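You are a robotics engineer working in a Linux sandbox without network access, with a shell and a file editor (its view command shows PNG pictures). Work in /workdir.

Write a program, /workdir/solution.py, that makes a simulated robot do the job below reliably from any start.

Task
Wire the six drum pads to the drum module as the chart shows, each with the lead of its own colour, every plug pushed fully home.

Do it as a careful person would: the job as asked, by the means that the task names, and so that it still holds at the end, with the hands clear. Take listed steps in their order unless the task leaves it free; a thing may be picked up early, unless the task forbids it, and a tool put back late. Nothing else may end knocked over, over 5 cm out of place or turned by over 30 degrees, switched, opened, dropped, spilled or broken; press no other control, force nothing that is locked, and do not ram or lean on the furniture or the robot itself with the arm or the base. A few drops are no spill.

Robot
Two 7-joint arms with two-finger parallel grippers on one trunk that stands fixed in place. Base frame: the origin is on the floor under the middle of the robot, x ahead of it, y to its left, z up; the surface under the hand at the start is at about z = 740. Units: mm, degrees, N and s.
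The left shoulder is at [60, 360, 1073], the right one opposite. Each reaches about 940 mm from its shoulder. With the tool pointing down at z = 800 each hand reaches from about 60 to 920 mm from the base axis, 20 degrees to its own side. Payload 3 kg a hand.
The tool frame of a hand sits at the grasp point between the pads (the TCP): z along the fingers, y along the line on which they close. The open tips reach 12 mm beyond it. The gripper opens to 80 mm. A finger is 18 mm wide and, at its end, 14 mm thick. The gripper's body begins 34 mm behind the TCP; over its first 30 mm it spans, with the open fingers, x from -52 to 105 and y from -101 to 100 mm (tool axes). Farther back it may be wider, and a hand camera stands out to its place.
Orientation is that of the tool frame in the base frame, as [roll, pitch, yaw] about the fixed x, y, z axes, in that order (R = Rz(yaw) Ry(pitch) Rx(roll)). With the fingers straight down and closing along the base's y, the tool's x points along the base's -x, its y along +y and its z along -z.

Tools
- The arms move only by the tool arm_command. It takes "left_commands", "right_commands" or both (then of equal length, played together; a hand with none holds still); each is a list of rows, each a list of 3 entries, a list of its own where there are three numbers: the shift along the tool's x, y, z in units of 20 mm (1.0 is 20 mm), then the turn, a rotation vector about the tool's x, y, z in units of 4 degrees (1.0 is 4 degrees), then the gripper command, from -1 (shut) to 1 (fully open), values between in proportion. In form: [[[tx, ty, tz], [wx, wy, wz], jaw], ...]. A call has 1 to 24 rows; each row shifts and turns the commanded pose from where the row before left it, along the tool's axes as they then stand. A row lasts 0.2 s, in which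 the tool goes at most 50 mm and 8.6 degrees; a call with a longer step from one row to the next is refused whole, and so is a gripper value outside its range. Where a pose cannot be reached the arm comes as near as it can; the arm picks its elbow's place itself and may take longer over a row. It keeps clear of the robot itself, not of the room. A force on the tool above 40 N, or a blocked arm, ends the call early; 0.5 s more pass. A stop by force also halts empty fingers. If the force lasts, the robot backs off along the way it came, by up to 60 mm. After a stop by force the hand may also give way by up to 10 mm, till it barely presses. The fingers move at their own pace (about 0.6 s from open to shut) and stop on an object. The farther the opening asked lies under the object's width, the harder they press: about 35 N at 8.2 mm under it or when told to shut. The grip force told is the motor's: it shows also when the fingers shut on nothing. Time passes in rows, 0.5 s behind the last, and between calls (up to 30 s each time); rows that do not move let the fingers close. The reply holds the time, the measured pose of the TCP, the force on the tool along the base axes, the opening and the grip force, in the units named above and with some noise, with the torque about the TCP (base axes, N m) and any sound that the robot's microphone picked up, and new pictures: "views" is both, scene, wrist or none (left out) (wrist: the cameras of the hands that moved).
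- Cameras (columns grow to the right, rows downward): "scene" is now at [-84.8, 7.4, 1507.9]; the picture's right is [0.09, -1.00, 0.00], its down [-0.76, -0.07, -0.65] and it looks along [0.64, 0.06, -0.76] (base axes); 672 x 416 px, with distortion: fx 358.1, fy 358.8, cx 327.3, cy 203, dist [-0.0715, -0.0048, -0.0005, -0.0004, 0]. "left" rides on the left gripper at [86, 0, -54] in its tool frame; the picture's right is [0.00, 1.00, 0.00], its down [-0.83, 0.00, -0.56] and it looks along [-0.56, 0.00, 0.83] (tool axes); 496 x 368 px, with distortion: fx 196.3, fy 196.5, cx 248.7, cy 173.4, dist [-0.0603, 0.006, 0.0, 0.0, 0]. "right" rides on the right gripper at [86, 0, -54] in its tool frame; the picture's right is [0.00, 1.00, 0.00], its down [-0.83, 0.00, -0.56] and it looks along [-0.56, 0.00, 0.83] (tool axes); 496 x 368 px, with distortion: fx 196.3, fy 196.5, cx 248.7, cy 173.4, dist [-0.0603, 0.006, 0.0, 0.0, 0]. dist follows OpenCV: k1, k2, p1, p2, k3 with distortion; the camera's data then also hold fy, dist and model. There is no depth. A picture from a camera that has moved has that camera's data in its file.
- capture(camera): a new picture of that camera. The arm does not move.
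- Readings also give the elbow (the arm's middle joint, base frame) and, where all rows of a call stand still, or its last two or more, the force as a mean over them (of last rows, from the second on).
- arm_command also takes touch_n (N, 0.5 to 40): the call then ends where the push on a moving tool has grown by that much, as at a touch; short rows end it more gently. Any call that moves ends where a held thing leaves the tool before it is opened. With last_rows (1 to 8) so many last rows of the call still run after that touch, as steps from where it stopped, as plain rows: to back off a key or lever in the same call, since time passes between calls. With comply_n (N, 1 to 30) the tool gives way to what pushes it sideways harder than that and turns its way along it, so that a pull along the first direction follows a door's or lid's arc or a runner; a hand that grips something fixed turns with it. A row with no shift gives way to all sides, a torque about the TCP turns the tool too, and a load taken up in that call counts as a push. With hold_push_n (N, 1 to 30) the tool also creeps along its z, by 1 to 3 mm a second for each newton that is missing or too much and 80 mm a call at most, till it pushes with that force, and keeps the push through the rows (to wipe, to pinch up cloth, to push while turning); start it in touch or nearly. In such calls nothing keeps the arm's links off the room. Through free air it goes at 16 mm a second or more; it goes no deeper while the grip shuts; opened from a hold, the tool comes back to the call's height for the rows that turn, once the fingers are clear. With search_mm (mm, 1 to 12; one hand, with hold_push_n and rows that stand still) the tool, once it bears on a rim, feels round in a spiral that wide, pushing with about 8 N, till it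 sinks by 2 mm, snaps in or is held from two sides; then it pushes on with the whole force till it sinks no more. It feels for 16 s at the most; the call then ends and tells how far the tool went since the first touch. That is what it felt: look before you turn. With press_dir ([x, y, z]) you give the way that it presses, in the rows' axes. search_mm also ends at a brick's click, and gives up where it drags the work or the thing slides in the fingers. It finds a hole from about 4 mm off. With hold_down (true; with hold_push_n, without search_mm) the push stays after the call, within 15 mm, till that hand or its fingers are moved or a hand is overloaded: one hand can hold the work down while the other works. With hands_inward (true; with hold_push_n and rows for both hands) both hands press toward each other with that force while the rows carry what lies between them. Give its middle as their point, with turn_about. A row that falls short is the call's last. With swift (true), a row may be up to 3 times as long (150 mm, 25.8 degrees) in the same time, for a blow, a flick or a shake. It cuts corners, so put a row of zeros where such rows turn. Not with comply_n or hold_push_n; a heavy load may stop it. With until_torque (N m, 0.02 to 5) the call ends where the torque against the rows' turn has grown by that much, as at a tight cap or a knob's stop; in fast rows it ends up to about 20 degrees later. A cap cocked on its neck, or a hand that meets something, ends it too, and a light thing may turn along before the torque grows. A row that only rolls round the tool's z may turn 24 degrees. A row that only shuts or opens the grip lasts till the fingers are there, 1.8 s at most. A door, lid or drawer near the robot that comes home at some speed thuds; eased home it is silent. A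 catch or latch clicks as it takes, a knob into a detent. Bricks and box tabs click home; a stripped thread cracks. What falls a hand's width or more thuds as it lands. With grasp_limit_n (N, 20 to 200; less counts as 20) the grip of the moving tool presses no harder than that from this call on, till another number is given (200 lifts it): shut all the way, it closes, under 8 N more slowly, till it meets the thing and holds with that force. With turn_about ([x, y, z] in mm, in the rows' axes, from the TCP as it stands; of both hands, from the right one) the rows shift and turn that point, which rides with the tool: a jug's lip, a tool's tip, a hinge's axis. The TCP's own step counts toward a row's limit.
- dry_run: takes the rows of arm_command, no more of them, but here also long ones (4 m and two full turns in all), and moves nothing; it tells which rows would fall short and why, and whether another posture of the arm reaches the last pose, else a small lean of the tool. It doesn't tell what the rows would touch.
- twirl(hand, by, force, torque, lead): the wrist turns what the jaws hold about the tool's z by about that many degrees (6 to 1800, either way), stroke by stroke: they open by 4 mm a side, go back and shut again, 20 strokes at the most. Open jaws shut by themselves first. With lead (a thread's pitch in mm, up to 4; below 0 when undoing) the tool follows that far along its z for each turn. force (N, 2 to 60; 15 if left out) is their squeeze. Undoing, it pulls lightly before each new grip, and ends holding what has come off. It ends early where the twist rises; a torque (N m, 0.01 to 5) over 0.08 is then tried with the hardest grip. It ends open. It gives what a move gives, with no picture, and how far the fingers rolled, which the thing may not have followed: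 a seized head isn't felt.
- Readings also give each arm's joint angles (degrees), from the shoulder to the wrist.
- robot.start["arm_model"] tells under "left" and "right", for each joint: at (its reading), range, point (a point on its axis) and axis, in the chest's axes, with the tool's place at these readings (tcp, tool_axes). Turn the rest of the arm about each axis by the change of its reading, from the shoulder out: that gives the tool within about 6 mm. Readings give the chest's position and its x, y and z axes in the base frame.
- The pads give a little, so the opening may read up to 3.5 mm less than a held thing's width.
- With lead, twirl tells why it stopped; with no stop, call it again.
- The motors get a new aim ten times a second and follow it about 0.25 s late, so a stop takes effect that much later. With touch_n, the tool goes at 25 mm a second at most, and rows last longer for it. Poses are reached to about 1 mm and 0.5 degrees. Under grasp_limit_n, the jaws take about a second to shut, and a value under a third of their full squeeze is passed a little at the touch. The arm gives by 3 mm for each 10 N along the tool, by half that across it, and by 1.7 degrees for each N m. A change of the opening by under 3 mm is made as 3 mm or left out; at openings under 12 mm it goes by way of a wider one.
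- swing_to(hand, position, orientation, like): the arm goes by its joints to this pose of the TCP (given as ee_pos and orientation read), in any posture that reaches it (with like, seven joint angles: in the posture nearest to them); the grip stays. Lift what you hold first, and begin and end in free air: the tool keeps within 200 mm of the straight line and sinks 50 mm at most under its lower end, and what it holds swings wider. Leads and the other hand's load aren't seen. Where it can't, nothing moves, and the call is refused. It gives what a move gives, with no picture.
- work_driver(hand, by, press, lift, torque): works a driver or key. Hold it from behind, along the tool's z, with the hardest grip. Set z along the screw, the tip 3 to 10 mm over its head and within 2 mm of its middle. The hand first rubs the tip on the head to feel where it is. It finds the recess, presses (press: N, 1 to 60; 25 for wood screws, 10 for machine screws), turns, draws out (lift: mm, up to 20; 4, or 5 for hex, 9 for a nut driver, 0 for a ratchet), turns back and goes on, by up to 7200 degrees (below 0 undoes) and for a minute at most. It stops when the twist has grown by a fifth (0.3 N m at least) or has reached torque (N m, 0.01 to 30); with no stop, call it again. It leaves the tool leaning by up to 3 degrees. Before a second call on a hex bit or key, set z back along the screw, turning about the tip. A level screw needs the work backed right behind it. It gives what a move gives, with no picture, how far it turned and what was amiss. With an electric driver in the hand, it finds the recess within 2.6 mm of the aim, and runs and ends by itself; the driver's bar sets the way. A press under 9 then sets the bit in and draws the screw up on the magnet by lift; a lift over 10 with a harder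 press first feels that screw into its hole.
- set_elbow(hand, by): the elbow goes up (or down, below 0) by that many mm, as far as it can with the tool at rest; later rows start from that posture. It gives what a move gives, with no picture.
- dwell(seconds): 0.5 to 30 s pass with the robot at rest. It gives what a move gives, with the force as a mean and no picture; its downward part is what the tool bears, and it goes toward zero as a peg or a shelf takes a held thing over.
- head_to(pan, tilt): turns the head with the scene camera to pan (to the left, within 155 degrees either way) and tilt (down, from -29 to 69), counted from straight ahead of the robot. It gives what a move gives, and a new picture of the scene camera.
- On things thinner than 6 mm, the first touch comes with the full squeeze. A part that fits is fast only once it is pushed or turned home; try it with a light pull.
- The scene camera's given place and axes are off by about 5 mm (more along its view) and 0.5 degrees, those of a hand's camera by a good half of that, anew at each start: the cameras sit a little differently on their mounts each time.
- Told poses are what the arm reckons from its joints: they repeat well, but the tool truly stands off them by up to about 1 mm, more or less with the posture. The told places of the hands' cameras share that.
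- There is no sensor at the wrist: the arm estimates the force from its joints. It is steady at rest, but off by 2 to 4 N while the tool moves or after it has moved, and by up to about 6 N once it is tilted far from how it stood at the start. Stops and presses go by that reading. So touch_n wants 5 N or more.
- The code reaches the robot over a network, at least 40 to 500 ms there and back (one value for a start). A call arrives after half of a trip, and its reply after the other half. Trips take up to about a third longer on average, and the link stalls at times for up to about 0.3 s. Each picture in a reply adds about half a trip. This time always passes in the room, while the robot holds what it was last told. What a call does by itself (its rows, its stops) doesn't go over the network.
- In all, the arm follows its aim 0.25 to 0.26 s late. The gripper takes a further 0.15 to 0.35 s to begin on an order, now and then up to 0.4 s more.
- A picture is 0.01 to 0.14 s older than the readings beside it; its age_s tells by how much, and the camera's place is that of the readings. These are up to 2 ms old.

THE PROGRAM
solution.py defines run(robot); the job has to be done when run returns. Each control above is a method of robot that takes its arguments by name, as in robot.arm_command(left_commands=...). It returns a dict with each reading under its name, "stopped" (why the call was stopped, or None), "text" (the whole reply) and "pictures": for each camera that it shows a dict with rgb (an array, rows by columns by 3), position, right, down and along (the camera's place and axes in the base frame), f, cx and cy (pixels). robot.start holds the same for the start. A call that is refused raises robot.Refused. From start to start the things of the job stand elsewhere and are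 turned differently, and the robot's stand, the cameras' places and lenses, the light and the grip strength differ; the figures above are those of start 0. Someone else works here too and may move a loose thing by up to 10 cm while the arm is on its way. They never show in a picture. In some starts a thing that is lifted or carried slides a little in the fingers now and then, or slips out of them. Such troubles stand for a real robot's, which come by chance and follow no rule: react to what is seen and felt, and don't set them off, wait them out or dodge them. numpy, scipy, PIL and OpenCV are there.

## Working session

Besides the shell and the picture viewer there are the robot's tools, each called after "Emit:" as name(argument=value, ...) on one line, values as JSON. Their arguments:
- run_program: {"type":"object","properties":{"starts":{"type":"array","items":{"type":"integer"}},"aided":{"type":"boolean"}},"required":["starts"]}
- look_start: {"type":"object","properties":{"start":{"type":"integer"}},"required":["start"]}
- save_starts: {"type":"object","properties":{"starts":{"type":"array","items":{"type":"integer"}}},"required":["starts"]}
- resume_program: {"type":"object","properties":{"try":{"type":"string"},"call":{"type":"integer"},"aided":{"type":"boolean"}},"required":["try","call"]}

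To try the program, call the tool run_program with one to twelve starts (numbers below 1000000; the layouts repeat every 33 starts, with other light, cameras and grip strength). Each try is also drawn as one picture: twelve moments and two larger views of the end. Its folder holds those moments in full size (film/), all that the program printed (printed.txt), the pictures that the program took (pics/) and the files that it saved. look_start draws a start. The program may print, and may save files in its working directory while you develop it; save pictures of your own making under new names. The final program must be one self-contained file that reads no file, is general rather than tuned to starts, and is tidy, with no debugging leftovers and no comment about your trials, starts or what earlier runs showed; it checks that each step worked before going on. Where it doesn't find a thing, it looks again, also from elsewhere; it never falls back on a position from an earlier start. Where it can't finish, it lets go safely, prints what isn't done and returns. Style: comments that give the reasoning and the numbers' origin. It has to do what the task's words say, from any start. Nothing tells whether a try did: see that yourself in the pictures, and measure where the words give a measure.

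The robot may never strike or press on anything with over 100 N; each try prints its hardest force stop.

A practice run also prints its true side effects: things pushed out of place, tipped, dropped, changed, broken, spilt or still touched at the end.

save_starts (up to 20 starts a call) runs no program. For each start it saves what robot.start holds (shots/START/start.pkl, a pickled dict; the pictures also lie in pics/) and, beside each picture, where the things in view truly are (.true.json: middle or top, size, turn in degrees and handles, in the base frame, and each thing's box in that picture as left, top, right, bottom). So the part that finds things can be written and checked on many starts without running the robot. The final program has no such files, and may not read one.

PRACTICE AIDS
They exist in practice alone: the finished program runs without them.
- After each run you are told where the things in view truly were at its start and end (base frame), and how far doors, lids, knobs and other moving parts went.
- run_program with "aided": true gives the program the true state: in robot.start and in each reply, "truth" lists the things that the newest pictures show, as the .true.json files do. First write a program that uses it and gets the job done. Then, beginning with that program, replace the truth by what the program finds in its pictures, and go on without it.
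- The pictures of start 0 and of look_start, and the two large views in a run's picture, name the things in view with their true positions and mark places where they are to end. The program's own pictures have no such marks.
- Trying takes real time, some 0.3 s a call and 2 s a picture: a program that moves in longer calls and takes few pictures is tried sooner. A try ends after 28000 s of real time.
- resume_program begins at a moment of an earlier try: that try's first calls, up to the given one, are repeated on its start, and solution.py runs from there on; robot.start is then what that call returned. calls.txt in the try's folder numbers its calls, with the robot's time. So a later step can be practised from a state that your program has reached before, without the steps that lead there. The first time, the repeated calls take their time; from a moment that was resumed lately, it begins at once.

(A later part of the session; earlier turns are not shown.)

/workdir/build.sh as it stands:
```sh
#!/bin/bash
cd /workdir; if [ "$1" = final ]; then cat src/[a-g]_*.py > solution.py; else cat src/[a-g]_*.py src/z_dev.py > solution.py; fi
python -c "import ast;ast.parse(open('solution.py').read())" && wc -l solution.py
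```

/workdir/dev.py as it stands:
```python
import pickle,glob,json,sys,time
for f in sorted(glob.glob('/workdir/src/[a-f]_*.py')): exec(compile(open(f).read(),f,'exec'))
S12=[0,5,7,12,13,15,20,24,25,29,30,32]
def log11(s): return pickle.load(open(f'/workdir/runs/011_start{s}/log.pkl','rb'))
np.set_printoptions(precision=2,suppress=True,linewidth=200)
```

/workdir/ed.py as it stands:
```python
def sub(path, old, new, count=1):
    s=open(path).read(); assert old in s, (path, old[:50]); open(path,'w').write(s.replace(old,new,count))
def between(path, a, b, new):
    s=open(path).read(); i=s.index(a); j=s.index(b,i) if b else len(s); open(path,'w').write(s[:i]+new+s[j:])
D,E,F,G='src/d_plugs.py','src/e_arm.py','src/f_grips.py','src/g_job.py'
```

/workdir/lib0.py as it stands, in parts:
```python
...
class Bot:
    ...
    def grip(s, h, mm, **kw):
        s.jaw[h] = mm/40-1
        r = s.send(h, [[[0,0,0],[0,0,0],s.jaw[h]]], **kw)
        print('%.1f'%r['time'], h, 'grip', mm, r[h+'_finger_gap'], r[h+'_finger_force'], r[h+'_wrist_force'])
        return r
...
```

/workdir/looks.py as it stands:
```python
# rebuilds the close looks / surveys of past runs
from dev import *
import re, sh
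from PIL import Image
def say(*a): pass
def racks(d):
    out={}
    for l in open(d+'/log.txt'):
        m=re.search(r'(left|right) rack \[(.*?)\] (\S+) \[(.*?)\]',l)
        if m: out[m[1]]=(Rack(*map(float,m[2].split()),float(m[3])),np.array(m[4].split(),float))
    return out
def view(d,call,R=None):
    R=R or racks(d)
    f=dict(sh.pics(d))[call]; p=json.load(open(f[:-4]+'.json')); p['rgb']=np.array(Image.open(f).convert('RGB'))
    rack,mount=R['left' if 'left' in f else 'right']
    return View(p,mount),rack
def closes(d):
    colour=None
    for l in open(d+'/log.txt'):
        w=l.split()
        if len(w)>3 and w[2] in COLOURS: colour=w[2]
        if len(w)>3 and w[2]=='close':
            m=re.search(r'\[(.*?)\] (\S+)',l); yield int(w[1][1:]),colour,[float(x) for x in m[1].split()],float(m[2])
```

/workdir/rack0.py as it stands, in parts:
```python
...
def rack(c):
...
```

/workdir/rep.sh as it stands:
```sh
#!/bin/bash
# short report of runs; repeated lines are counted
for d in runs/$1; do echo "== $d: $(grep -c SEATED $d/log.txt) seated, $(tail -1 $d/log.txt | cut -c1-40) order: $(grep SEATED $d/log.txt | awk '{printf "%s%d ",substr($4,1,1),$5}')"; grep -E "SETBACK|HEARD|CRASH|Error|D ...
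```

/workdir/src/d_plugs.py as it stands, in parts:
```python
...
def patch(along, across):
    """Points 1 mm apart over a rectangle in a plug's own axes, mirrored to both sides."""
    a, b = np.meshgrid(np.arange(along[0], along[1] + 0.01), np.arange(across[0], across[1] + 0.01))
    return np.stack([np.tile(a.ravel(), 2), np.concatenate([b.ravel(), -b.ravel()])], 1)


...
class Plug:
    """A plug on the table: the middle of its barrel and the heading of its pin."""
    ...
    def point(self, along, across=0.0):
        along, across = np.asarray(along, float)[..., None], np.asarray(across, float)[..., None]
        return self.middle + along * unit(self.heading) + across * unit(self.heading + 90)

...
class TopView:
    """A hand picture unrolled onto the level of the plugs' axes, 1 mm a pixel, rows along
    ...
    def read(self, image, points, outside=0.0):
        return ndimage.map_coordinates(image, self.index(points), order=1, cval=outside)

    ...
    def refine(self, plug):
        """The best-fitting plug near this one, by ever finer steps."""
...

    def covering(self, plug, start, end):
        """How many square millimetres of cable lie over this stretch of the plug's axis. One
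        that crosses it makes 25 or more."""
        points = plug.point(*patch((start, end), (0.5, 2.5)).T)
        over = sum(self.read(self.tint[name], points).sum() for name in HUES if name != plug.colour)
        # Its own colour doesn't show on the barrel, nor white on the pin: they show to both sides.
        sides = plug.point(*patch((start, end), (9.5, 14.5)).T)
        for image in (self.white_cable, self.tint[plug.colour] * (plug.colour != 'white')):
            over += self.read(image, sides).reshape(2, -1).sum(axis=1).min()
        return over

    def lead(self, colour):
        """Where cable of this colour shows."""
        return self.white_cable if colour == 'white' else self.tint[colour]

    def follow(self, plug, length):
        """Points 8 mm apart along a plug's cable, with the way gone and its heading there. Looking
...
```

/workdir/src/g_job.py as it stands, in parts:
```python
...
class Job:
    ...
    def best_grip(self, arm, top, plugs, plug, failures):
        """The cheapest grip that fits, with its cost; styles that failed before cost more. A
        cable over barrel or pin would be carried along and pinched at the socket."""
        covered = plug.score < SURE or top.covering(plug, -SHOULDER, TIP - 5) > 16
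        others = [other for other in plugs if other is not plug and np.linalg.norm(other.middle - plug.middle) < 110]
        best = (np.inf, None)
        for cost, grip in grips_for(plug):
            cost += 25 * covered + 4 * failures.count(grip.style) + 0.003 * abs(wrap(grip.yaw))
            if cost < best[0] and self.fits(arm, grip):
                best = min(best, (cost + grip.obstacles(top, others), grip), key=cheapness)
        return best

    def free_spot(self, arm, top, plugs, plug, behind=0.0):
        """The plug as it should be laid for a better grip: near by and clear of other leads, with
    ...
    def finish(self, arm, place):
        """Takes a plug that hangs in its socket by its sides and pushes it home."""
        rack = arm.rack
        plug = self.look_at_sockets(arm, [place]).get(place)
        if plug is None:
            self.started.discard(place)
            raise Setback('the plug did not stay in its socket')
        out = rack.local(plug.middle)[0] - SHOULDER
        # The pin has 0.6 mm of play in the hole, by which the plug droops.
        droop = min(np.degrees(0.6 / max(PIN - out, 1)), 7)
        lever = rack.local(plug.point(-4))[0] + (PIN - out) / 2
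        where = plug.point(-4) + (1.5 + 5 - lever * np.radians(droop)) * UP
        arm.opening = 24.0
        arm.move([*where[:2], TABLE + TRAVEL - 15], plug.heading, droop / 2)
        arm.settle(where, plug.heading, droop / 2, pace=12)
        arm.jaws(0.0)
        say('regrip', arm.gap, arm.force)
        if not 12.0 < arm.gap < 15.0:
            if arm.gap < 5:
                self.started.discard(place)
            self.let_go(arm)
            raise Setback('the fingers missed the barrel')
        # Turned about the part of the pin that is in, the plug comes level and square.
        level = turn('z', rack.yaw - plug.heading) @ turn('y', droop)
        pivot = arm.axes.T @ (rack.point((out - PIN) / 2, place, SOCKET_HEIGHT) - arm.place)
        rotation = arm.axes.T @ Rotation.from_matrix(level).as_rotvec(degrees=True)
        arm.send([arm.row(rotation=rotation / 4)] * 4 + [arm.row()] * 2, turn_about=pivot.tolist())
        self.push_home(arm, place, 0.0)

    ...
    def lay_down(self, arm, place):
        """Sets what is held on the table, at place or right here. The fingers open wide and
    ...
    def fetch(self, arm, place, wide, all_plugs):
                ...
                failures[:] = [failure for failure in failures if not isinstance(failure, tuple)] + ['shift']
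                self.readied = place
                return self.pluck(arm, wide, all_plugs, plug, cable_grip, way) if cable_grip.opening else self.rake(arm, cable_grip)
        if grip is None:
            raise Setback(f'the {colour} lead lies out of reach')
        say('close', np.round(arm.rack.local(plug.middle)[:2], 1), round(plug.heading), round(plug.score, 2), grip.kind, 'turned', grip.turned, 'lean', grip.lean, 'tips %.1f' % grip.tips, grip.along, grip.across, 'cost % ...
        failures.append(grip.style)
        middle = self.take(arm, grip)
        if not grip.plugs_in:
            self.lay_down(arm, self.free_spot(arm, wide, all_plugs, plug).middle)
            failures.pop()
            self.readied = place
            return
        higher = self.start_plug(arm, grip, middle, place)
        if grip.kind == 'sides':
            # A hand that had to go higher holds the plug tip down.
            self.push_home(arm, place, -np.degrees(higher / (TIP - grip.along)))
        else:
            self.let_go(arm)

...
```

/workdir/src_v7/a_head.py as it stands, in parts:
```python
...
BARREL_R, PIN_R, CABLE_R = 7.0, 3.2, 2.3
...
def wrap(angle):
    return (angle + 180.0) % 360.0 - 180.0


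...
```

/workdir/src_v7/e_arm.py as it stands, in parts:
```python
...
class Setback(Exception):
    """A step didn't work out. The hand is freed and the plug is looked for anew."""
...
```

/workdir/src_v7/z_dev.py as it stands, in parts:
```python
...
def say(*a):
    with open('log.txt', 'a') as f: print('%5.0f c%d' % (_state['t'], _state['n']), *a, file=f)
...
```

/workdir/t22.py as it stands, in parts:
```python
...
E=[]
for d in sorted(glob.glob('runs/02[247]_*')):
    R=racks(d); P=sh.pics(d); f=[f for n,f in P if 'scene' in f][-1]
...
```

View /workdir/v/a.png

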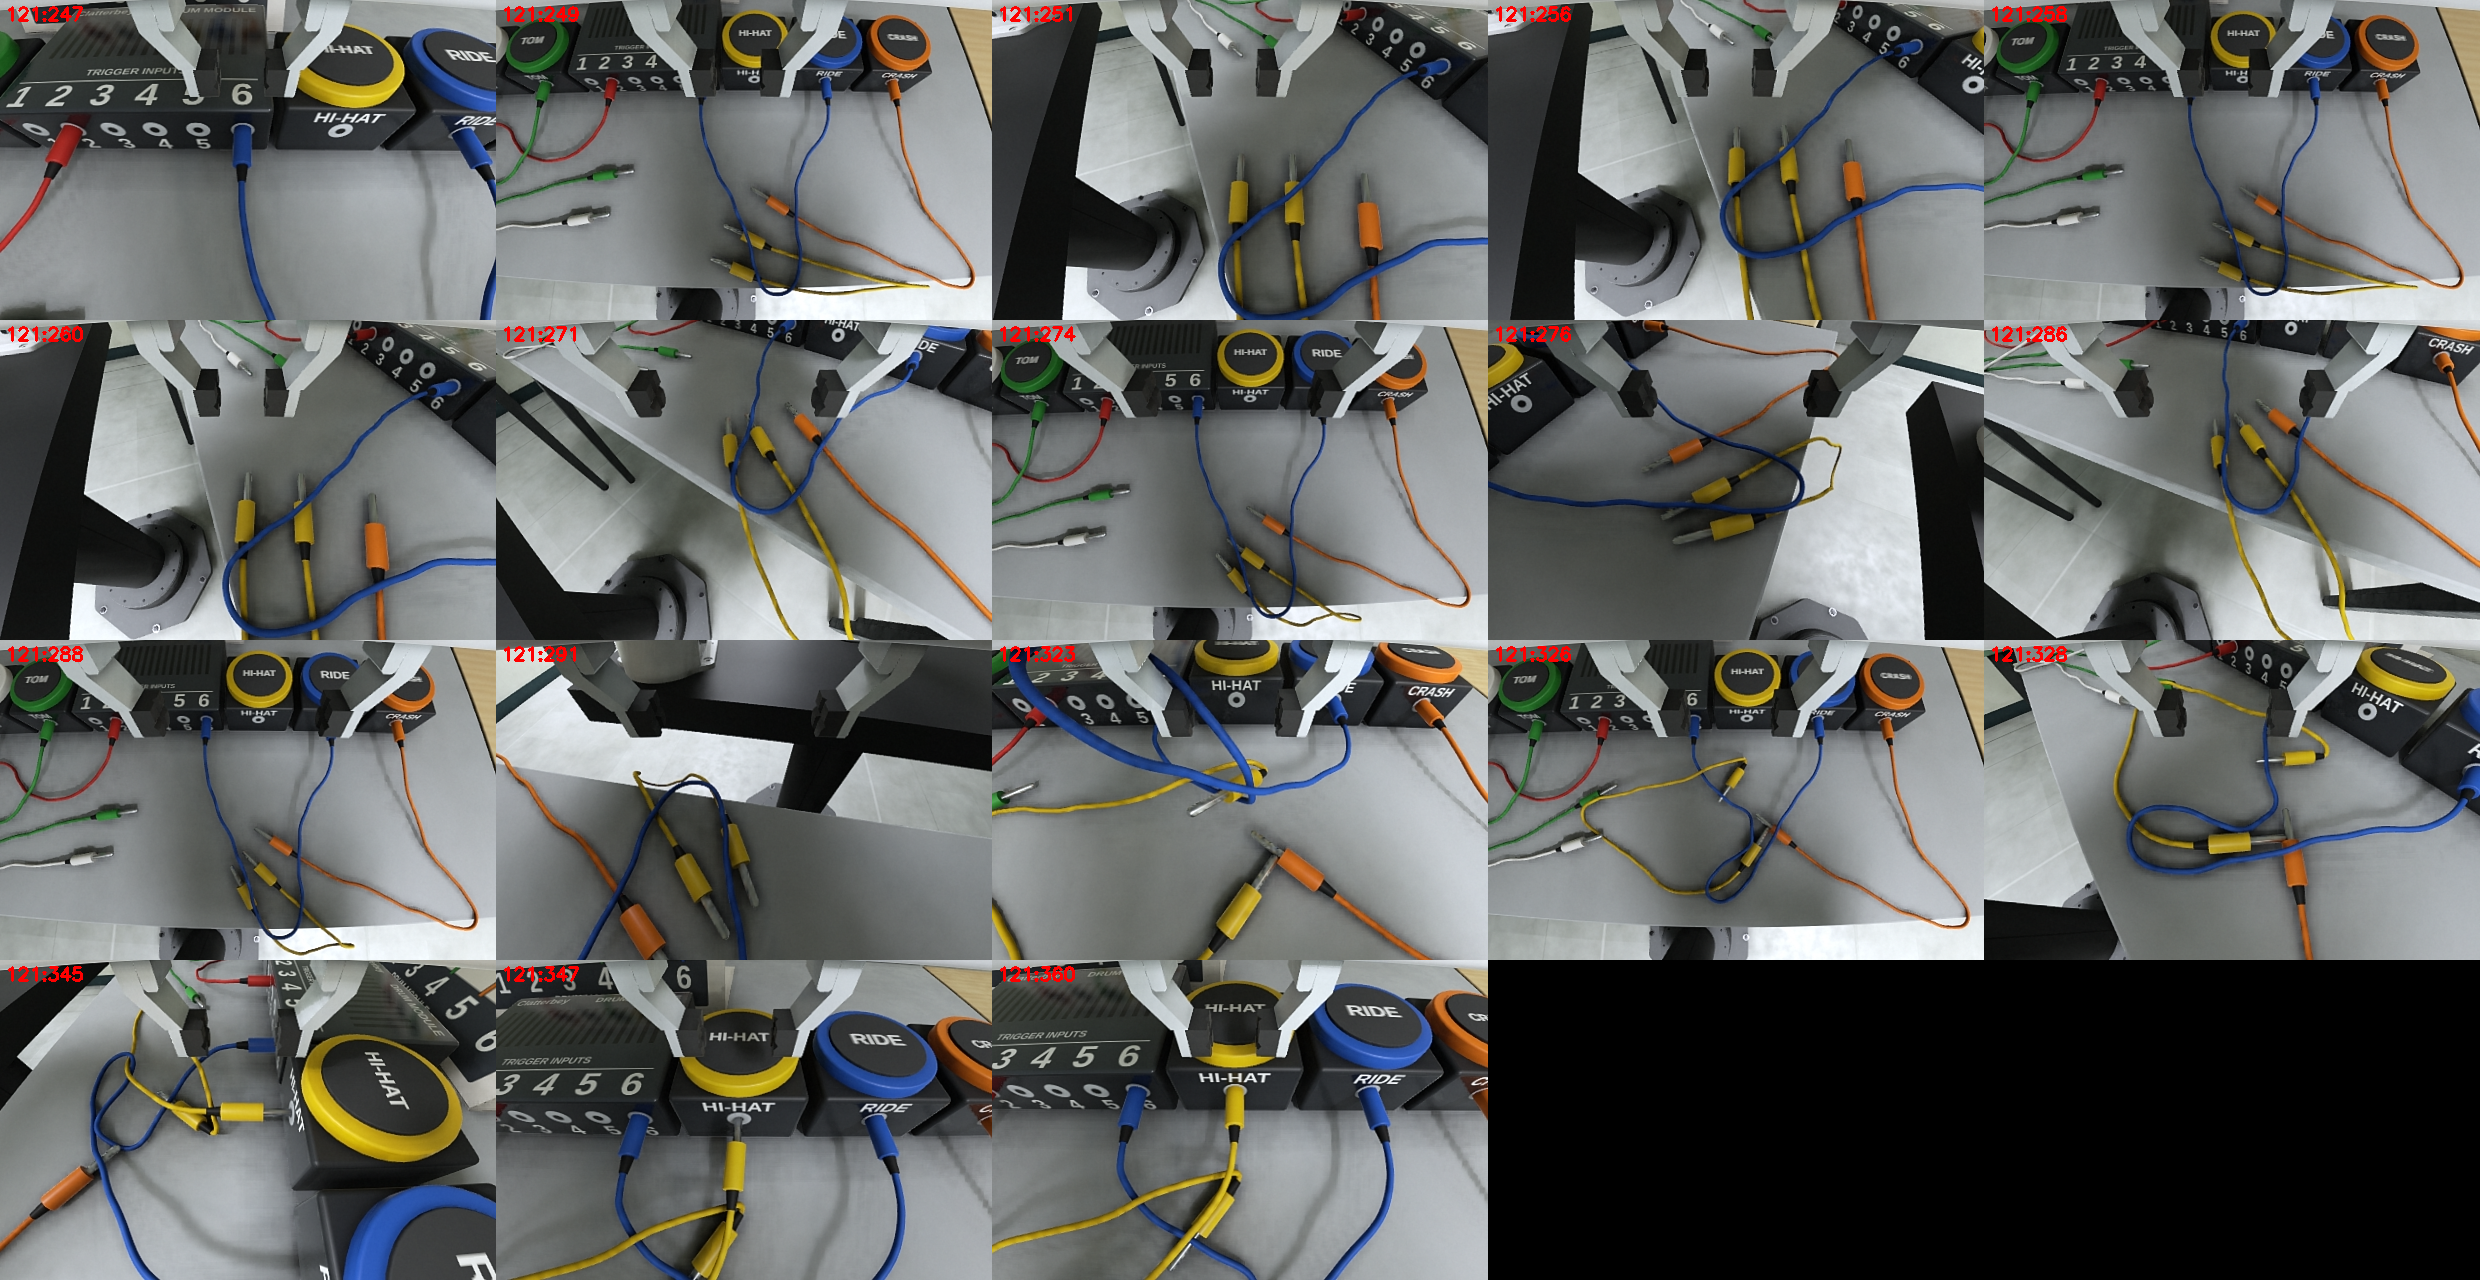

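```bash
cd /workdir && cat > t_dir.py <<'EOF'
from looks import *
import sys
rows=[]
for d in sorted(glob.glob('runs/02[247]_*')):
    R=racks(d)
    for call,colour,(b,a),h in closes(d):
        try: v,rack=view(d,call,R)
        except Exception as e: continue
        m=rack.point(b,a,BARREL_R)
        top=TopView(v,rack,m,100,100)
        p=top.refine(Plug(colour,m,h)); q=top.refine(Plug(colour,m,h+180))
        def pin(p): return float(top.read(top.lead(p.colour),p.point(*patch((28,42),(0.5,2.5)).T)).mean())
        n,k=len(list(top.follow(p,72))),len(list(top.follow(q,72)))
        rows.append((d[5:],call,colour,round(p.score,2),round(q.score,2),n,k,round(pin(p),2),round(pin(q),2)))
pickle.dump(rows,open('t_dir.pkl','wb'))
print(len(rows))
for r in rows:
    if r[4]>0.62*r[3] or r[6]>=r[5]: print(r)
EOF
time python t_dir.py | tail -60
```

```text
451
('024_start112', 274, 'orange', 0.4, 0.26, 5, 0, 0.0, 0.0)
('024_start114', 452, 'green', 0.5, 0.33, 8, 0, 0.0, 0.69)
('027_start121', 291, 'yellow', 0.37, 0.3, 0, 0, 0.0, 0.0)
('027_start121', 389, 'yellow', 0.41, 0.16, 1, 8, 0.0, 0.38)
('027_start121', 399, 'yellow', 0.42, 0.17, 1, 8, 0.0, 0.37)
('027_start121', 556, 'yellow', 0.48, 0.25, 6, 8, 0.05, 0.04)
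('027_start131', 265, 'orange', 0.77, 0.45, 8, 8, 0.53, 0.4)
real	0m47.570s
user	0m35.543s
sys	0m0.998s
```

```bash
cd /workdir && cat > p9.py <<'EOF'
from ed import *
sub(D, """    def covering(self""", '''    def ambiguous(self, plug):
        """Whether it might as well lie the other way round, as when a cable hides its boot."""
        return self.refine(Plug(plug.colour, plug.middle, plug.heading + 180)).score > 0.72 * plug.score

    def covering(self''')
sub(G, """            cost += 25 * covered + 4 * failures.count(grip.style) + 0.003 * abs(wrap(grip.yaw))
""", """            cost += (25 * covered + 4 * failures.count(grip.style) + 4 * (grip.kind == 'ends' and 'fell' in failures)
                     + 0.003 * abs(wrap(grip.yaw)))
""")
sub(G, """            self.started.discard(place)
            raise Setback('the plug did not stay in its socket')""", """            self.started.discard(place)
            self.tried[place].append('fell')
            raise Setback('the plug did not stay in its socket')""")
sub(G, """        if not grip.plugs_in:
            self.lay_down(arm, self.free_spot(arm, wide, all_plugs, plug).middle)
            failures.pop()
""", """        # A plug whose cable drew it out of the socket is better taken by its sides and not let go.
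        fell = grip.kind == 'ends' and failures.count('fell') > failures.count('shift')
        if fell or not grip.plugs_in or top.ambiguous(plug):
            say('LAY', fell, grip.plugs_in)
            self.lay_down(arm, self.free_spot(arm, wide, all_plugs, plug).middle)
            failures[-1] = 'shift'
""")
EOF
python p9.py && ./build.sh && cp -r src src_v8 && python - <<'EOF'
print([(s, s%33) for s in (154,157,147,143,165,144,149,164,162,133,153,155)])
EOF
```

```text
1466 solution.py
[(154, 22), (157, 25), (147, 15), (143, 11), (165, 0), (144, 12), (149, 17), (164, 32), (162, 30), (133, 1), (153, 21), (155, 23)]
```

Emit:
run_program(starts=[154,157,147,143,165,144,149,164,162,133,153,155])

```text
start 154: the program ran to its end; ended at 794 s after 426 calls; force stops 1, the hardest at 40 N; side effects: none; picture: runs/029_start154/film.png
truly, at the start (base frame, mm): red lead middle [568.0, 333.0, 743.0]; red plug middle [549.0, 153.0, 747.0], turned 160.0 degrees; red plug middle [591.0, 153.0, 747.0], turned 174.0 degrees; white lead middle [366.0, 234.0, 743.0]; white plug middle [369.0, 52.0, 747.0], turned 13.0 degrees; white plug middle [411.0, 58.0, 747.0], turned -177.0 degrees; green lead middle [478.0, 195.0, 743.0]; green plug middle [478.0, 13.0, 747.0], turned 12.0 degrees; green plug middle [519.0, 18.0, 747.0], turned -178.0 degrees; yellow lead middle [324.0, -336.0, 729.0]; yellow plug middle [348.0, -158.0, 747.0], turned -18.0 degrees; yellow plug middle [389.0, -172.0, 747.0], turned -20.0 degrees; blue lead middle [568.0, -284.0, 743.0]; blue plug middle [531.0, -107.0, 747.0], turned 12.0 degrees; blue plug middle [573.0, -103.0, 747.0], turned -178.0 degrees; orange lead middle [450.0, -284.0, 743.0]
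truly, at the end (base frame, mm): red lead middle [517.0, 238.0, 758.0]; red plug middle [613.0, 39.0, 776.0], turned -90.0 degrees; red plug middle [613.0, 375.0, 776.0], turned 90.0 degrees; white lead middle [456.0, 157.0, 754.0]; white plug middle [613.0, 265.0, 776.0], turned 90.0 degrees; white plug middle [613.0, 75.0, 776.0], turned 89.0 degrees; green lead middle [443.0, 88.0, 753.0]; green plug middle [613.0, -33.0, 776.0], turned 91.0 degrees; green plug middle [613.0, 155.0, 776.0], turned 91.0 degrees; yellow lead middle [462.0, -125.0, 756.0]; yellow plug middle [613.0, -185.0, 776.0], turned -90.0 degrees; yellow plug middle [613.0, 3.0, 776.0], turned -81.0 degrees; blue lead middle [443.0, -186.0, 755.0]; blue plug middle [613.0, -105.0, 776.0], turned 87.0 degrees; blue plug middle [613.0, -295.0, 776.0], turned 90.0 degrees; orange lead middle [457.0, -232.0, 758.0]
All six pads are wired.

start 157: the program ran to its end; ended at 748 s after 421 calls; force stops 0; side effects: none; picture: runs/029_start157/film.png
truly, at the start (base frame, mm): red lead middle [614.0, 289.0, 745.0]; red plug middle [588.0, 111.0, 747.0], turned 178.0 degrees; red plug middle [628.0, 107.0, 747.0], turned -177.0 degrees; white lead middle [474.0, 230.0, 743.0]; white plug middle [420.0, 56.0, 747.0], turned -5.0 degrees; white plug middle [461.0, 49.0, 747.0], turned 165.0 degrees; green lead middle [594.0, 190.0, 744.0]; green plug middle [542.0, 14.0, 747.0], turned 165.0 degrees; green plug middle [584.0, 9.0, 747.0], turned 168.0 degrees; yellow lead middle [411.0, -267.0, 743.0]; yellow plug middle [398.0, -80.0, 747.0], turned 178.0 degrees; yellow plug middle [441.0, -95.0, 747.0], turned 12.0 degrees; blue lead middle [570.0, -317.0, 743.0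]; blue plug middle [577.0, -136.0, 747.0], turned 0.0 degrees; blue plug middle [619.0, -142.0, 747.0], turned 167.0 degrees; orange lead middle [478.0, -326.0, 743.0]
truly, at the end (base frame, mm): red lead middle [548.0, 206.0, 762.0]; red plug middle [663.0, 39.0, 776.0], turned -91.0 degrees; red plug middle [663.0, 375.0, 776.0], turned 90.0 degrees; white lead middle [500.0, 171.0, 758.0]; white plug middle [663.0, 265.0, 776.0], turned -93.0 degrees; white plug middle [663.0, 75.0, 776.0], turned -86.0 degrees; green lead middle [547.0, 134.0, 763.0]; green plug middle [663.0, 155.0, 776.0], turned -90.0 degrees; green plug middle [663.0, -33.0, 776.0], turned -92.0 degrees; yellow lead middle [500.0, -95.0, 754.0]; yellow plug middle [663.0, -185.0, 776.0], turned -92.0 degrees; yellow plug middle [663.0, 3.0, 776.0], turned 90.0 degrees; blue lead middle [490.0, -202.0, 753.0]; blue plug middle [663.0, -105.0, 776.0], turned 89.0 degrees; blue plug middle [663.0, -295.0, 776.0], turned 90.0 degrees; orange lead middle [509.0, -236.0, 758.0]
All six pads are wired.

start 147: the program ran to its end; ended at 792 s after 403 calls; force stops 0; side effects: none; picture: runs/029_start147/film.png
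truly, at the start (base frame, mm): red lead middle [632.0, 420.0, 744.0]; red plug middle [589.0, 244.0, 747.0], turned 169.0 degrees; red plug middle [631.0, 239.0, 747.0], turned 9.0 degrees; white lead middle [417.0, 354.0, 743.0]; white plug middle [419.0, 172.0, 747.0], turned 13.0 degrees; white plug middle [461.0, 177.0, 747.0], turned -177.0 degrees; green lead middle [601.0, 306.0, 743.0]; green plug middle [556.0, 130.0, 747.0], turned 1.0 degrees; green plug middle [597.0, 124.0, 747.0], turned 166.0 degrees; yellow lead middle [443.0, -185.0, 743.0]; yellow plug middle [416.0, -5.0, 747.0], turned 177.0 degrees; yellow plug middle [458.0, -4.0, 747.0], turned 176.0 degrees; blue lead middle [562.0, -174.0, 746.0]; blue plug middle [574.0, -2.0, 747.0], turned 1.0 degrees; blue plug middle [619.0, 1.0, 747.0], turned -17.0 degrees; orange lead middle [534.0, -208.0, 744.0]
truly, at the end (base frame, mm): red lead middle [548.0, 313.0, 758.0]; red plug middle [663.0, 139.0, 776.0], turned -90.0 degrees; red plug middle [663.0, 475.0, 776.0], turned 89.0 degrees; white lead middle [489.0, 265.0, 755.0]; white plug middle [663.0, 175.0, 776.0], turned -88.0 degrees; white plug middle [663.0, 365.0, 776.0], turned -91.0 degrees; green lead middle [559.0, 228.0, 753.0]; green plug middle [663.0, 255.0, 776.0], turned -94.0 degrees; green plug middle [663.0, 67.0, 776.0], turned -89.0 degrees; yellow lead middle [500.0, 6.0, 755.0]; yellow plug middle [663.0, -85.0, 776.0], turned 90.0 degrees; yellow plug middle [663.0, 103.0, 776.0], turned 92.0 degrees; blue lead middle [557.0, -153.0, 772.0]; blue plug middle [663.0, -5.0, 776.0], turned -90.0 degrees; blue plug middle [663.0, -195.0, 776.0], turned -90.0 degrees; orange lead middle [548.0, -168.0, 764.0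]
All six pads are wired.

start 143: the program ran to its end; ended at 902 s after 463 calls; force stops 0; side effects: none; picture: runs/029_start143/film.png
truly, at the start (base frame, mm): red lead middle [566.0, 288.0, 743.0]; red plug middle [551.0, 113.0, 747.0], turned 74.0 degrees; red plug middle [592.0, 107.0, 747.0], turned 167.0 degrees; white lead middle [424.0, 350.0, 744.0]; white plug middle [366.0, 178.0, 747.0], turned -8.0 degrees; white plug middle [407.0, 169.0, 747.0], turned -6.0 degrees; green lead middle [444.0, 369.0, 745.0]; green plug middle [453.0, 190.0, 747.0], turned -156.0 degrees; green plug middle [494.0, 193.0, 747.0], turned -166.0 degrees; yellow lead middle [402.0, -109.0, 743.0]; yellow plug middle [384.0, 68.0, 747.0], turned -176.0 degrees; yellow plug middle [426.0, 73.0, 747.0], turned -176.0 degrees; blue lead middle [572.0, -254.0, 744.0]; blue plug middle [536.0, -80.0, 747.0], turned 12.0 degrees; blue plug middle [578.0, -73.0, 747.0], turned -173.0 degrees; orange lead middle [543.0, -227.0, 743.0]
truly, at the end (base frame, mm): red lead middle [467.0, 232.0, 759.0]; red plug middle [613.0, 89.0, 776.0], turned 91.0 degrees; red plug middle [613.0, 425.0, 776.0], turned 91.0 degrees; white lead middle [459.0, 223.0, 758.0]; white plug middle [613.0, 315.0, 776.0], turned 93.0 degrees; white plug middle [613.0, 125.0, 776.0], turned -89.0 degrees; green lead middle [451.0, 152.0, 755.0]; green plug middle [613.0, 17.0, 776.0], turned -91.0 degrees; green plug middle [613.0, 205.0, 776.0], turned 91.0 degrees; yellow lead middle [451.0, -44.0, 754.0]; yellow plug middle [613.0, -135.0, 776.0], turned -81.0 degrees; yellow plug middle [613.0, 53.0, 776.0], turned 89.0 degrees; blue lead middle [523.0, -232.0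, 757.0]; blue plug middle [613.0, -55.0, 776.0], turned 91.0 degrees; blue plug middle [613.0, -245.0, 776.0], turned 90.0 degrees; orange lead middle [516.0, -213.0, 760.0]
All six pads are wired.

start 165: the program ran to its end; ended at 887 s after 467 calls; force stops 1, the hardest at 40 N; side effects: none; picture: runs/029_start165/film.png
truly, at the start (base frame, mm): red lead middle [564.0, 294.0, 743.0]; red plug middle [537.0, 114.0, 747.0], turned 158.0 degrees; red plug middle [579.0, 113.0, 747.0], turned 171.0 degrees; white lead middle [395.0, 316.0, 743.0]; white plug middle [374.0, 136.0, 747.0], turned 7.0 degrees; white plug middle [416.0, 136.0, 747.0], turned 175.0 degrees; green lead middle [501.0, 415.0, 743.0]; green plug middle [452.0, 250.0, 747.0], turned -24.0 degrees; green plug middle [489.0, 231.0, 747.0], turned 151.0 degrees; yellow lead middle [406.0, -218.0, 744.0]; yellow plug middle [358.0, -43.0, 747.0], turned 174.0 degrees; yellow plug middle [404.0, -36.0, 747.0], turned 14.0 degrees; blue lead middle [525.0, -239.0, 743.0]; blue plug middle [545.0, -58.0, 747.0], turned -6.0 degrees; blue plug middle [586.0, -68.0, 747.0], turned 164.0 degrees; orange lead middle [449.0, -203.0, 743.0]
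truly, at the end (base frame, mm): red lead middle [520.0, 316.0, 762.0]; red plug middle [613.0, 139.0, 776.0], turned -90.0 degrees; red plug middle [613.0, 475.0, 776.0], turned 90.0 degrees; white lead middle [450.0, 270.0, 758.0]; white plug middle [613.0, 365.0, 776.0], turned -104.0 degrees; white plug middle [613.0, 175.0, 776.0], turned -81.0 degrees; green lead middle [503.0, 234.0, 766.0]; green plug middle [613.0, 255.0, 776.0], turned 107.0 degrees; green plug middle [613.0, 67.0, 776.0], turned -90.0 degrees; yellow lead middle [463.0, -9.0, 757.0]; yellow plug middle [613.0, -85.0, 776.0], turned 90.0 degrees; yellow plug middle [613.0, 103.0, 776.0], turned 88.0 degrees; blue lead middle [441.0, -83.0, 758.0]; blue plug middle [611.0, -5.0, 776.0], turned 89.0 degrees; blue plug middle [613.0, -195.0, 776.0], turned 89.0 degrees; orange lead middle [459.0, -124.0, 753.0]
All six pads are wired.

start 144: the program ran to its end; ended at 657 s after 381 calls; force stops 1, the hardest at 40 N; side effects: none; picture: runs/029_start144/film.png
truly, at the start (base frame, mm): red lead middle [601.0, 315.0, 743.0]; red plug middle [593.0, 133.0, 747.0], turned 170.0 degrees; red plug middle [635.0, 137.0, 747.0], turned 177.0 degrees; white lead middle [521.0, 422.0, 743.0]; white plug middle [419.0, 273.0, 747.0], turned -15.0 degrees; white plug middle [458.0, 253.0, 747.0], turned -59.0 degrees; green lead middle [538.0, 300.0, 744.0]; green plug middle [499.0, 122.0, 747.0], turned 180.0 degrees; green plug middle [540.0, 119.0, 747.0], turned 172.0 degrees; yellow lead middle [376.0, -118.0, 729.0]; yellow plug middle [398.0, 61.0, 747.0], turned -17.0 degrees; yellow plug middle [438.0, 48.0, 747.0], turned -18.0 degrees; blue lead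 middle [612.0, -177.0, 745.0]; blue plug middle [600.0, 2.0, 747.0], turned -8.0 degrees; blue plug middle [649.0, -2.0, 747.0], turned -29.0 degrees; orange lead middle [543.0, -160.0, 743.0]
truly, at the end (base frame, mm): red lead middle [603.0, 333.0, 770.0]; red plug middle [663.0, 139.0, 776.0], turned 89.0 degrees; red plug middle [663.0, 475.0, 776.0], turned 90.0 degrees; white lead middle [511.0, 247.0, 756.0]; white plug middle [663.0, 365.0, 776.0], turned 92.0 degrees; white plug middle [663.0, 175.0, 776.0], turned 90.0 degrees; green lead middle [496.0, 194.0, 754.0]; green plug middle [663.0, 67.0, 776.0], turned 89.0 degrees; green plug middle [663.0, 255.0, 776.0], turned 94.0 degrees; yellow lead middle [500.0, 8.0, 756.0]; yellow plug middle [663.0, -85.0, 776.0], turned -90.0 degrees; yellow plug middle [663.0, 103.0, 776.0], turned 92.0 degrees; blue lead middle [545.0, -24.0, 763.0]; blue plug middle [663.0, -5.0, 776.0], turned -92.0 degrees; blue plug middle [663.0, -195.0, 776.0], turned -91.0 degrees; orange lead middle [508.0, -134.0, 756.0]
All six pads are wired.

start 149: the program ran to its end; ended at 729 s after 399 calls; force stops 0; side effects: none; picture: runs/029_start149/film.png
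truly, at the start (base frame, mm): red lead middle [686.0, 220.0, 743.0]; red plug middle [649.0, 42.0, 747.0], turned 155.0 degrees; red plug middle [691.0, 39.0, 747.0], turned 168.0 degrees; white lead middle [463.0, 204.0, 743.0]; white plug middle [446.0, 23.0, 747.0], turned 7.0 degrees; white plug middle [487.0, 24.0, 747.0], turned 177.0 degrees; green lead middle [613.0, 307.0, 743.0]; green plug middle [559.0, 134.0, 747.0], turned -5.0 degrees; green plug middle [600.0, 126.0, 747.0], turned 165.0 degrees; yellow lead middle [513.0, -280.0, 743.0]; yellow plug middle [465.0, -102.0, 747.0], turned -174.0 degrees; yellow plug middle [504.0, -102.0, 747.0], turned 21.0 degrees; blue lead middle [658.0, -308.0, 743.0]; blue plug middle [635.0, -133.0, 747.0], turned 14.0 degrees; blue plug middle [677.0, -126.0, 747.0], turned -171.0 degrees; orange lead middle [619.0, -194.0, 746.0]
truly, at the end (base frame, mm): red lead middle [623.0, 239.0, 758.0]; red plug middle [713.0, 39.0, 776.0], turned -90.0 degrees; red plug middle [713.0, 375.0, 776.0], turned 89.0 degrees; white lead middle [557.0, 135.0, 755.0]; white plug middle [713.0, 265.0, 776.0], turned -93.0 degrees; white plug middle [713.0, 75.0, 776.0], turned 94.0 degrees; green lead middle [545.0, 93.0, 754.0]; green plug middle [713.0, -33.0, 776.0], turned 96.0 degrees; green plug middle [713.0, 155.0, 776.0], turned 91.0 degrees; yellow lead middle [568.0, -126.0, 757.0]; yellow plug middle [713.0, -185.0, 776.0], turned 87.0 degrees; yellow plug middle [713.0, 3.0, 776.0], turned 89.0 degrees; blue lead middle [545.0, -176.0, 754.0]; blue plug middle [713.0, -105.0, 776.0], turned 88.0 degrees; blue plug middle [713.0, -295.0, 776.0], turned 89.0 degrees; orange lead middle [579.0, -237.0, 759.0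]
All six pads are wired.

start 164: the program ran to its end; ended at 755 s after 396 calls; force stops 0; side effects: none; picture: runs/029_start164/film.png
truly, at the start (base frame, mm): red lead middle [583.0, 317.0, 743.0]; red plug middle [539.0, 141.0, 747.0], turned 13.0 degrees; red plug middle [581.0, 136.0, 747.0], turned 160.0 degrees; white lead middle [441.0, 236.0, 743.0]; white plug middle [363.0, 72.0, 747.0], turned -12.0 degrees; white plug middle [402.0, 58.0, 747.0], turned 157.0 degrees; green lead middle [509.0, 192.0, 745.0]; green plug middle [526.0, 12.0, 747.0], turned 17.0 degrees; green plug middle [566.0, 22.0, 747.0], turned -169.0 degrees; yellow lead middle [403.0, -286.0, 744.0]; yellow plug middle [354.0, -111.0, 747.0], turned 3.0 degrees; yellow plug middle [398.0, -104.0, 747.0], turned -105.0 degrees; blue lead middle [525.0, -337.0, 743.0]; blue plug middle [543.0, -156.0, 747.0], turned -5.0 degrees; blue plug middle [584.0, -165.0, 747.0], turned 165.0 degrees; orange lead middle [397.0, -239.0, 744.0]
truly, at the end (base frame, mm): red lead middle [505.0, 215.0, 756.0]; red plug middle [613.0, 39.0, 776.0], turned 92.0 degrees; red plug middle [613.0, 375.0, 776.0], turned 90.0 degrees; white lead middle [449.0, 172.0, 754.0]; white plug middle [613.0, 265.0, 776.0], turned -92.0 degrees; white plug middle [613.0, 75.0, 776.0], turned 125.0 degrees; green lead middle [474.0, 94.0, 756.0]; green plug middle [613.0, 155.0, 776.0], turned 90.0 degrees; green plug middle [613.0, -33.0, 776.0], turned -93.0 degrees; yellow lead middle [472.0, -138.0, 759.0]; yellow plug middle [613.0, -185.0, 776.0], turned 80.0 degrees; yellow plug middle [613.0, 3.0, 776.0], turned 91.0 degrees; blue lead middle [443.0, -188.0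, 755.0]; blue plug middle [613.0, -105.0, 776.0], turned 88.0 degrees; blue plug middle [613.0, -295.0, 776.0], turned 89.0 degrees; orange lead middle [467.0, -210.0, 755.0]
All six pads are wired.

start 162: the program ran to its end; ended at 871 s after 456 calls; force stops 0; side effects: none; picture: runs/029_start162/film.png
truly, at the start (base frame, mm): red lead middle [662.0, 264.0, 743.0]; red plug middle [631.0, 85.0, 747.0], turned 156.0 degrees; red plug middle [672.0, 83.0, 747.0], turned 170.0 degrees; white lead middle [465.0, 289.0, 745.0]; white plug middle [461.0, 105.0, 747.0], turned -165.0 degrees; white plug middle [507.0, 113.0, 747.0], turned 0.0 degrees; green lead middle [479.0, 189.0, 743.0]; green plug middle [535.0, 15.0, 747.0], turned -157.0 degrees; green plug middle [573.0, 35.0, 747.0], turned -168.0 degrees; yellow lead middle [484.0, -263.0, 743.0]; yellow plug middle [451.0, -84.0, 747.0], turned 178.0 degrees; yellow plug middle [493.0, -81.0, 747.0], turned 178.0 degrees; blue lead middle [688.0, -308.0, 744.0]; blue plug middle [640.0, -144.0, 747.0], turned 23.0 degrees; blue plug middle [694.0, -123.0, 747.0], turned -8.0 degrees; orange lead middle [587.0, -295.0, 743.0]
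truly, at the end (base frame, mm): red lead middle [642.0, 250.0, 756.0]; red plug middle [713.0, 39.0, 776.0], turned 90.0 degrees; red plug middle [713.0, 375.0, 776.0], turned 91.0 degrees; white lead middle [556.0, 157.0, 754.0]; white plug middle [713.0, 265.0, 776.0], turned 90.0 degrees; white plug middle [713.0, 75.0, 776.0], turned 92.0 degrees; green lead middle [543.0, 89.0, 754.0]; green plug middle [713.0, -33.0, 776.0], turned 98.0 degrees; green plug middle [713.0, 155.0, 776.0], turned 148.0 degrees; yellow lead middle [551.0, -102.0, 754.0]; yellow plug middle [713.0, -185.0, 776.0], turned -85.0 degrees; yellow plug middle [713.0, 3.0, 776.0], turned -94.0 degrees; blue lead middle [556.0, -211.0, 756.0]; blue plug middle [713.0, -105.0, 776.0], turned 91.0 degrees; blue plug middle [713.0, -295.0, 776.0], turned -91.0 degrees; orange lead middle [591.0, -224.0, 767.0]
All six pads are wired.

start 133: the program ran to its end; ended at 778 s after 472 calls; force stops 0; side effects: none; picture: runs/029_start133/film.png
truly, at the start (base frame, mm): red lead middle [607.0, 394.0, 743.0]; red plug middle [585.0, 214.0, 747.0], turned 161.0 degrees; red plug middle [627.0, 213.0, 747.0], turned 164.0 degrees; white lead middle [505.0, 354.0, 744.0]; white plug middle [417.0, 196.0, 747.0], turned -16.0 degrees; white plug middle [456.0, 181.0, 747.0], turned 174.0 degrees; green lead middle [475.0, 281.0, 746.0]; green plug middle [512.0, 108.0, 747.0], turned -174.0 degrees; green plug middle [556.0, 119.0, 747.0], turned 14.0 degrees; yellow lead middle [349.0, -205.0, 690.0]; yellow plug middle [403.0, -47.0, 747.0], turned -29.0 degrees; yellow plug middle [433.0, -74.0, 747.0], turned -32.0 degrees; blue lead middle [610.0, -188.0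, 743.0]; blue plug middle [596.0, -11.0, 747.0], turned 10.0 degrees; blue plug middle [639.0, -6.0, 747.0], turned -175.0 degrees; orange lead middle [519.0, -191.0, 743.0]
truly, at the end (base frame, mm): red lead middle [517.0, 304.0, 755.0]; red plug middle [663.0, 139.0, 776.0], turned -92.0 degrees; red plug middle [663.0, 475.0, 776.0], turned 91.0 degrees; white lead middle [501.0, 273.0, 756.0]; white plug middle [663.0, 365.0, 776.0], turned 89.0 degrees; white plug middle [663.0, 175.0, 776.0], turned 87.0 degrees; green lead middle [495.0, 194.0, 755.0]; green plug middle [663.0, 67.0, 776.0], turned -80.0 degrees; green plug middle [663.0, 255.0, 776.0], turned 90.0 degrees; yellow lead middle [506.0, -11.0, 755.0]; yellow plug middle [663.0, -85.0, 776.0], turned -90.0 degrees; yellow plug middle [663.0, 103.0, 776.0], turned 124.0 degrees; blue lead middle [507.0, -51.0, 755.0]; blue plug middle [663.0, -5.0, 776.0], turned 88.0 degrees; blue plug middle [663.0, -195.0, 776.0], turned 90.0 degrees; orange lead middle [510.0, -119.0, 755.0]
All six pads are wired.

start 153: the program ran to its end; ended at 584 s after 365 calls; force stops 0; side effects: none; picture: runs/029_start153/film.png
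truly, at the start (base frame, mm): red lead middle [610.0, 198.0, 743.0]; red plug middle [585.0, 24.0, 747.0], turned 82.0 degrees; red plug middle [626.0, 15.0, 747.0], turned 165.0 degrees; white lead middle [422.0, 204.0, 743.0]; white plug middle [422.0, 22.0, 747.0], turned 12.0 degrees; white plug middle [464.0, 27.0, 747.0], turned -178.0 degrees; green lead middle [527.0, 213.0, 743.0]; green plug middle [503.0, 33.0, 747.0], turned 5.0 degrees; green plug middle [545.0, 33.0, 747.0], turned 175.0 degrees; yellow lead middle [396.0, -276.0, 743.0]; yellow plug middle [405.0, -95.0, 747.0], turned -9.0 degrees; yellow plug middle [447.0, -102.0, 747.0], turned -5.0 degrees; blue lead middle [597.0, -279.0, 743.0]; blue plug middle [583.0, -98.0, 747.0], turned 4.0 degrees; blue plug middle [626.0, -100.0, 747.0], turned 175.0 degrees; orange lead middle [477.0, -369.0, 743.0]
truly, at the end (base frame, mm): red lead middle [517.0, 208.0, 753.0]; red plug middle [663.0, 39.0, 776.0], turned 92.0 degrees; red plug middle [663.0, 375.0, 776.0], turned 91.0 degrees; white lead middle [503.0, 158.0, 755.0]; white plug middle [663.0, 265.0, 776.0], turned 91.0 degrees; white plug middle [663.0, 75.0, 776.0], turned 89.0 degrees; green lead middle [494.0, 91.0, 753.0]; green plug middle [663.0, -33.0, 776.0], turned 89.0 degrees; green plug middle [663.0, 155.0, 776.0], turned 96.0 degrees; yellow lead middle [509.0, -114.0, 755.0]; yellow plug middle [663.0, -185.0, 776.0], turned -88.0 degrees; yellow plug middle [663.0, 3.0, 776.0], turned 86.0 degrees; blue lead middle [497.0, -166.0, 756.0]; blue plug middle [663.0, -105.0, 776.0], turned 87.0 degrees; blue plug middle [663.0, -295.0, 776.0], turned 89.0 degrees; orange lead middle [509.0, -235.0, 754.0]
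All six pads are wired.

start 155: the program ran to its end; ended at 837 s after 461 calls; force stops 0; side effects: none; picture: runs/029_start155/film.png
truly, at the start (base frame, mm): red lead middle [598.0, 201.0, 743.0]; red plug middle [583.0, 21.0, 747.0], turned 162.0 degrees; red plug middle [625.0, 22.0, 747.0], turned 175.0 degrees; white lead middle [473.0, 199.0, 743.0]; white plug middle [415.0, 28.0, 747.0], turned -7.0 degrees; white plug middle [455.0, 17.0, 747.0], turned 160.0 degrees; green lead middle [516.0, 217.0, 744.0]; green plug middle [485.0, 39.0, 747.0], turned -10.0 degrees; green plug middle [536.0, 35.0, 747.0], turned 2.0 degrees; yellow lead middle [416.0, -324.0, 743.0]; yellow plug middle [420.0, -143.0, 747.0], turned 167.0 degrees; yellow plug middle [462.0, -149.0, 747.0], turned 166.0 degrees; blue lead middle [621.0, -268.0, 743.0]; blue plug middle [589.0, -98.0, 747.0], turned 23.0 degrees; blue plug middle [629.0, -85.0, 747.0], turned -164.0 degrees; orange lead middle [515.0, -280.0, 743.0]
truly, at the end (base frame, mm): red lead middle [512.0, 212.0, 752.0]; red plug middle [663.0, 39.0, 776.0], turned 90.0 degrees; red plug middle [663.0, 375.0, 776.0], turned 94.0 degrees; white lead middle [507.0, 156.0, 753.0]; white plug middle [663.0, 265.0, 776.0], turned 87.0 degrees; white plug middle [663.0, 75.0, 776.0], turned 90.0 degrees; green lead middle [493.0, 89.0, 756.0]; green plug middle [663.0, -33.0, 776.0], turned 88.0 degrees; green plug middle [663.0, 155.0, 776.0], turned 89.0 degrees; yellow lead middle [501.0, -97.0, 756.0]; yellow plug middle [663.0, -185.0, 776.0], turned -90.0 degrees; yellow plug middle [663.0, 3.0, 776.0], turned 94.0 degrees; blue lead middle [494.0, -184.0, 753.0];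 blue plug middle [663.0, -105.0, 776.0], turned 87.0 degrees; blue plug middle [663.0, -295.0, 776.0], turned 90.0 degrees; orange lead middle [509.0, -237.0, 754.0]
All six pads are wired.
```

```bash
cd /workdir && ./rep.sh '029_*' 100 12 | cut -c1-150; grep -B14 "SEATED blue -90" runs/029_start165/log.txt | cut -c1-160; grep "socket -90" runs/029_start165/log.txt
```

```text
== runs/029_start133: 12 seated,   778 c472 DONE 12 order: r390 w280 r54 g170 o-390 b-280 b-90 y-170 w90 g-18 o-54 y18 
  404 c255 DRAG [ 272. -139.] 62 at 56 60 cost 13.0
  493 c309 SETBACK: the plug did not find its socket
  650 c402 DRAG [ 153. -198.] 58 at 64 58 cost 0.7
== runs/029_start143: 12 seated,   902 c463 DONE 12 order: r390 r54 w280 g170 o-390 b-280 b-90 y-170 o-54 y18 g-18 w90 
  339 c180 SETBACK: the plug did not stay in its socket
  777 c411 DRAG [214. 130.] -108 at 64 72 cost 0.6
== runs/029_start144: 12 seated,   657 c381 DONE 12 order: r390 w280 g170 o-390 b-280 y-170 b-90 o-54 r54 w90 g-18 y18 
  321 c194 DRAG [ 126. -202.] 79 at 88 87 cost 2.1
== runs/029_start147: 12 seated,   792 c403 DONE 12 order: r390 w280 r54 g170 o-390 b-280 b-90 y-170 o-54 w90 g-18 y18 
== runs/029_start149: 12 seated,   729 c399 DONE 12 order: r390 w280 r54 g170 o-390 b-280 b-90 y-170 o-54 w90 g-18 y18 
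  189 c113 DRAG [119. 148.] -102 at 288 -30 cost 10.2
== runs/029_start153: 12 seated,   584 c365 DONE 12 order: r390 w280 r54 g170 o-390 b-280 b-90 y-170 o-54 w90 g-18 y18 
== runs/029_start154: 12 seated,   794 c426 DONE 12 order: r390 r54 w280 g170 o-390 b-280 b-90 y-170 o-54 w90 g-18 y18 
  462 c271 DRAG [ 184. -201.] 58 at 96 74 cost 1.9
  640 c359 DRAG [ 162. -182.] 66 at 64 42 cost 0.5
  676 c373 DRAG [ 146. -199.] 92 at 64 60 cost 0.5
== runs/029_start155: 12 seated,   837 c461 DONE 12 order: r390 r54 w280 g170 o-390 b-280 b-90 y-170 o-54 y18 w90 g-18 
  413 c247 DRAG [ 250. -137.] 82 at 64 82 cost 0.7
  525 c303 DRAG [ 172. -231.] 69 at 64 69 cost 0.6
  609 c343 DRAG [ 141. -120.] 85 at 96 53 cost 1.7
== runs/029_start157: 12 seated,   748 c421 DONE 12 order: r390 w280 r54 g170 o-390 b-280 b-90 y-170 o-54 g-18 y18 w90 
  447 c269 DRAG [ 189. -216.] 74 at 64 74 cost 0.6
  541 c313 DRAG [85. 48.] -87 at 304 1 cost 9.6
== runs/029_start162: 12 seated,   871 c456 DONE 12 order: r390 w280 g170 o-390 b-280 b-90 y-170 o-54 w90 y18 r54 g-18 
  217 c122 SETBACK: the fingers missed the barrel
  487 c270 DRAG [ 183. -200.] 97 at 104 -83 cost 2.3
  652 c341 SETBACK: the plug did not snap home
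== runs/029_start164: 12 seated,   755 c396 DONE 12 order: r390 w280 r54 g170 o-390 b-280 b-90 y-170 o-54 g-18 w90 y18 
== runs/029_start165: 12 seated,   887 c467 DONE 12 order: r390 w280 r54 g170 o-390 b-280 b-90 y-170 o-54 y18 w90 g-18 
  423 c244 DRAG [ 261. -136.] 94 at 48 94 cost 1.4
  599 c331 DRAG [128. 153.] -117 at 248 -21 cost 7.5
  644 c346 DRAG [159. 306.] -176 at 64 9 cost 2.2
  731 c385 SETBACK: the plug did not stay in its socket
  791 c420 DRAG [48.  7.] 6 at 64 -74 cost 0.6
  347 c199   push 0.0 [29.6 -0.6 39.7] [-15.9  -0.3   1.9] 12.9  
  350 c200   push 2.0 [28.5 -0.6 39.8] [-20.1  -0.9   2.3] 13.0  
  353 c201   push -2.0 [18.4 -0.5 38.3] [-19.8   0.    3. ] 13.0 snap 
  358 c205 SEATED blue -280.0
  361 c208 turn -90.0
  361 c208 blue -90.0 [(array([  81., -169.]), 79, 0.72)] 3.5
  365 c210 close [  80.6 -168. ] 79 0.88 ends turned -90.0 lean 0.0 tips 10.7 0.0 0.0 cost 3.4
  374 c214 touch True early -0.2 [0.2 0.4 0.9]
  376 c216 gap 30.8
  387 c221 fed [ 9.2 -0.2  0. ] [-3.1 -0.3 -1.6]
  396 c228 socket -90.0 out 19.9 side -0.4 heading -0.1 score 0.91
  402 c232 regrip 12.9 [0.1 1.4 0.5]
  406 c234   push 0.0 [29.2 -0.5 39.8] [-15.9   0.2   1.9] 12.9  
  409 c235   push 2.0 [18.8 -0.5 39.5] [-15.5  -1.3   0.9] 13.0 snap 
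  414 c239 SEATED blue -90.0
  396 c228 socket -90.0 out 19.9 side -0.4 heading -0.1 score 0.91
  875 c462 socket -90.0 out 2.3 side -1.3 heading 0.8 score 0.76
```

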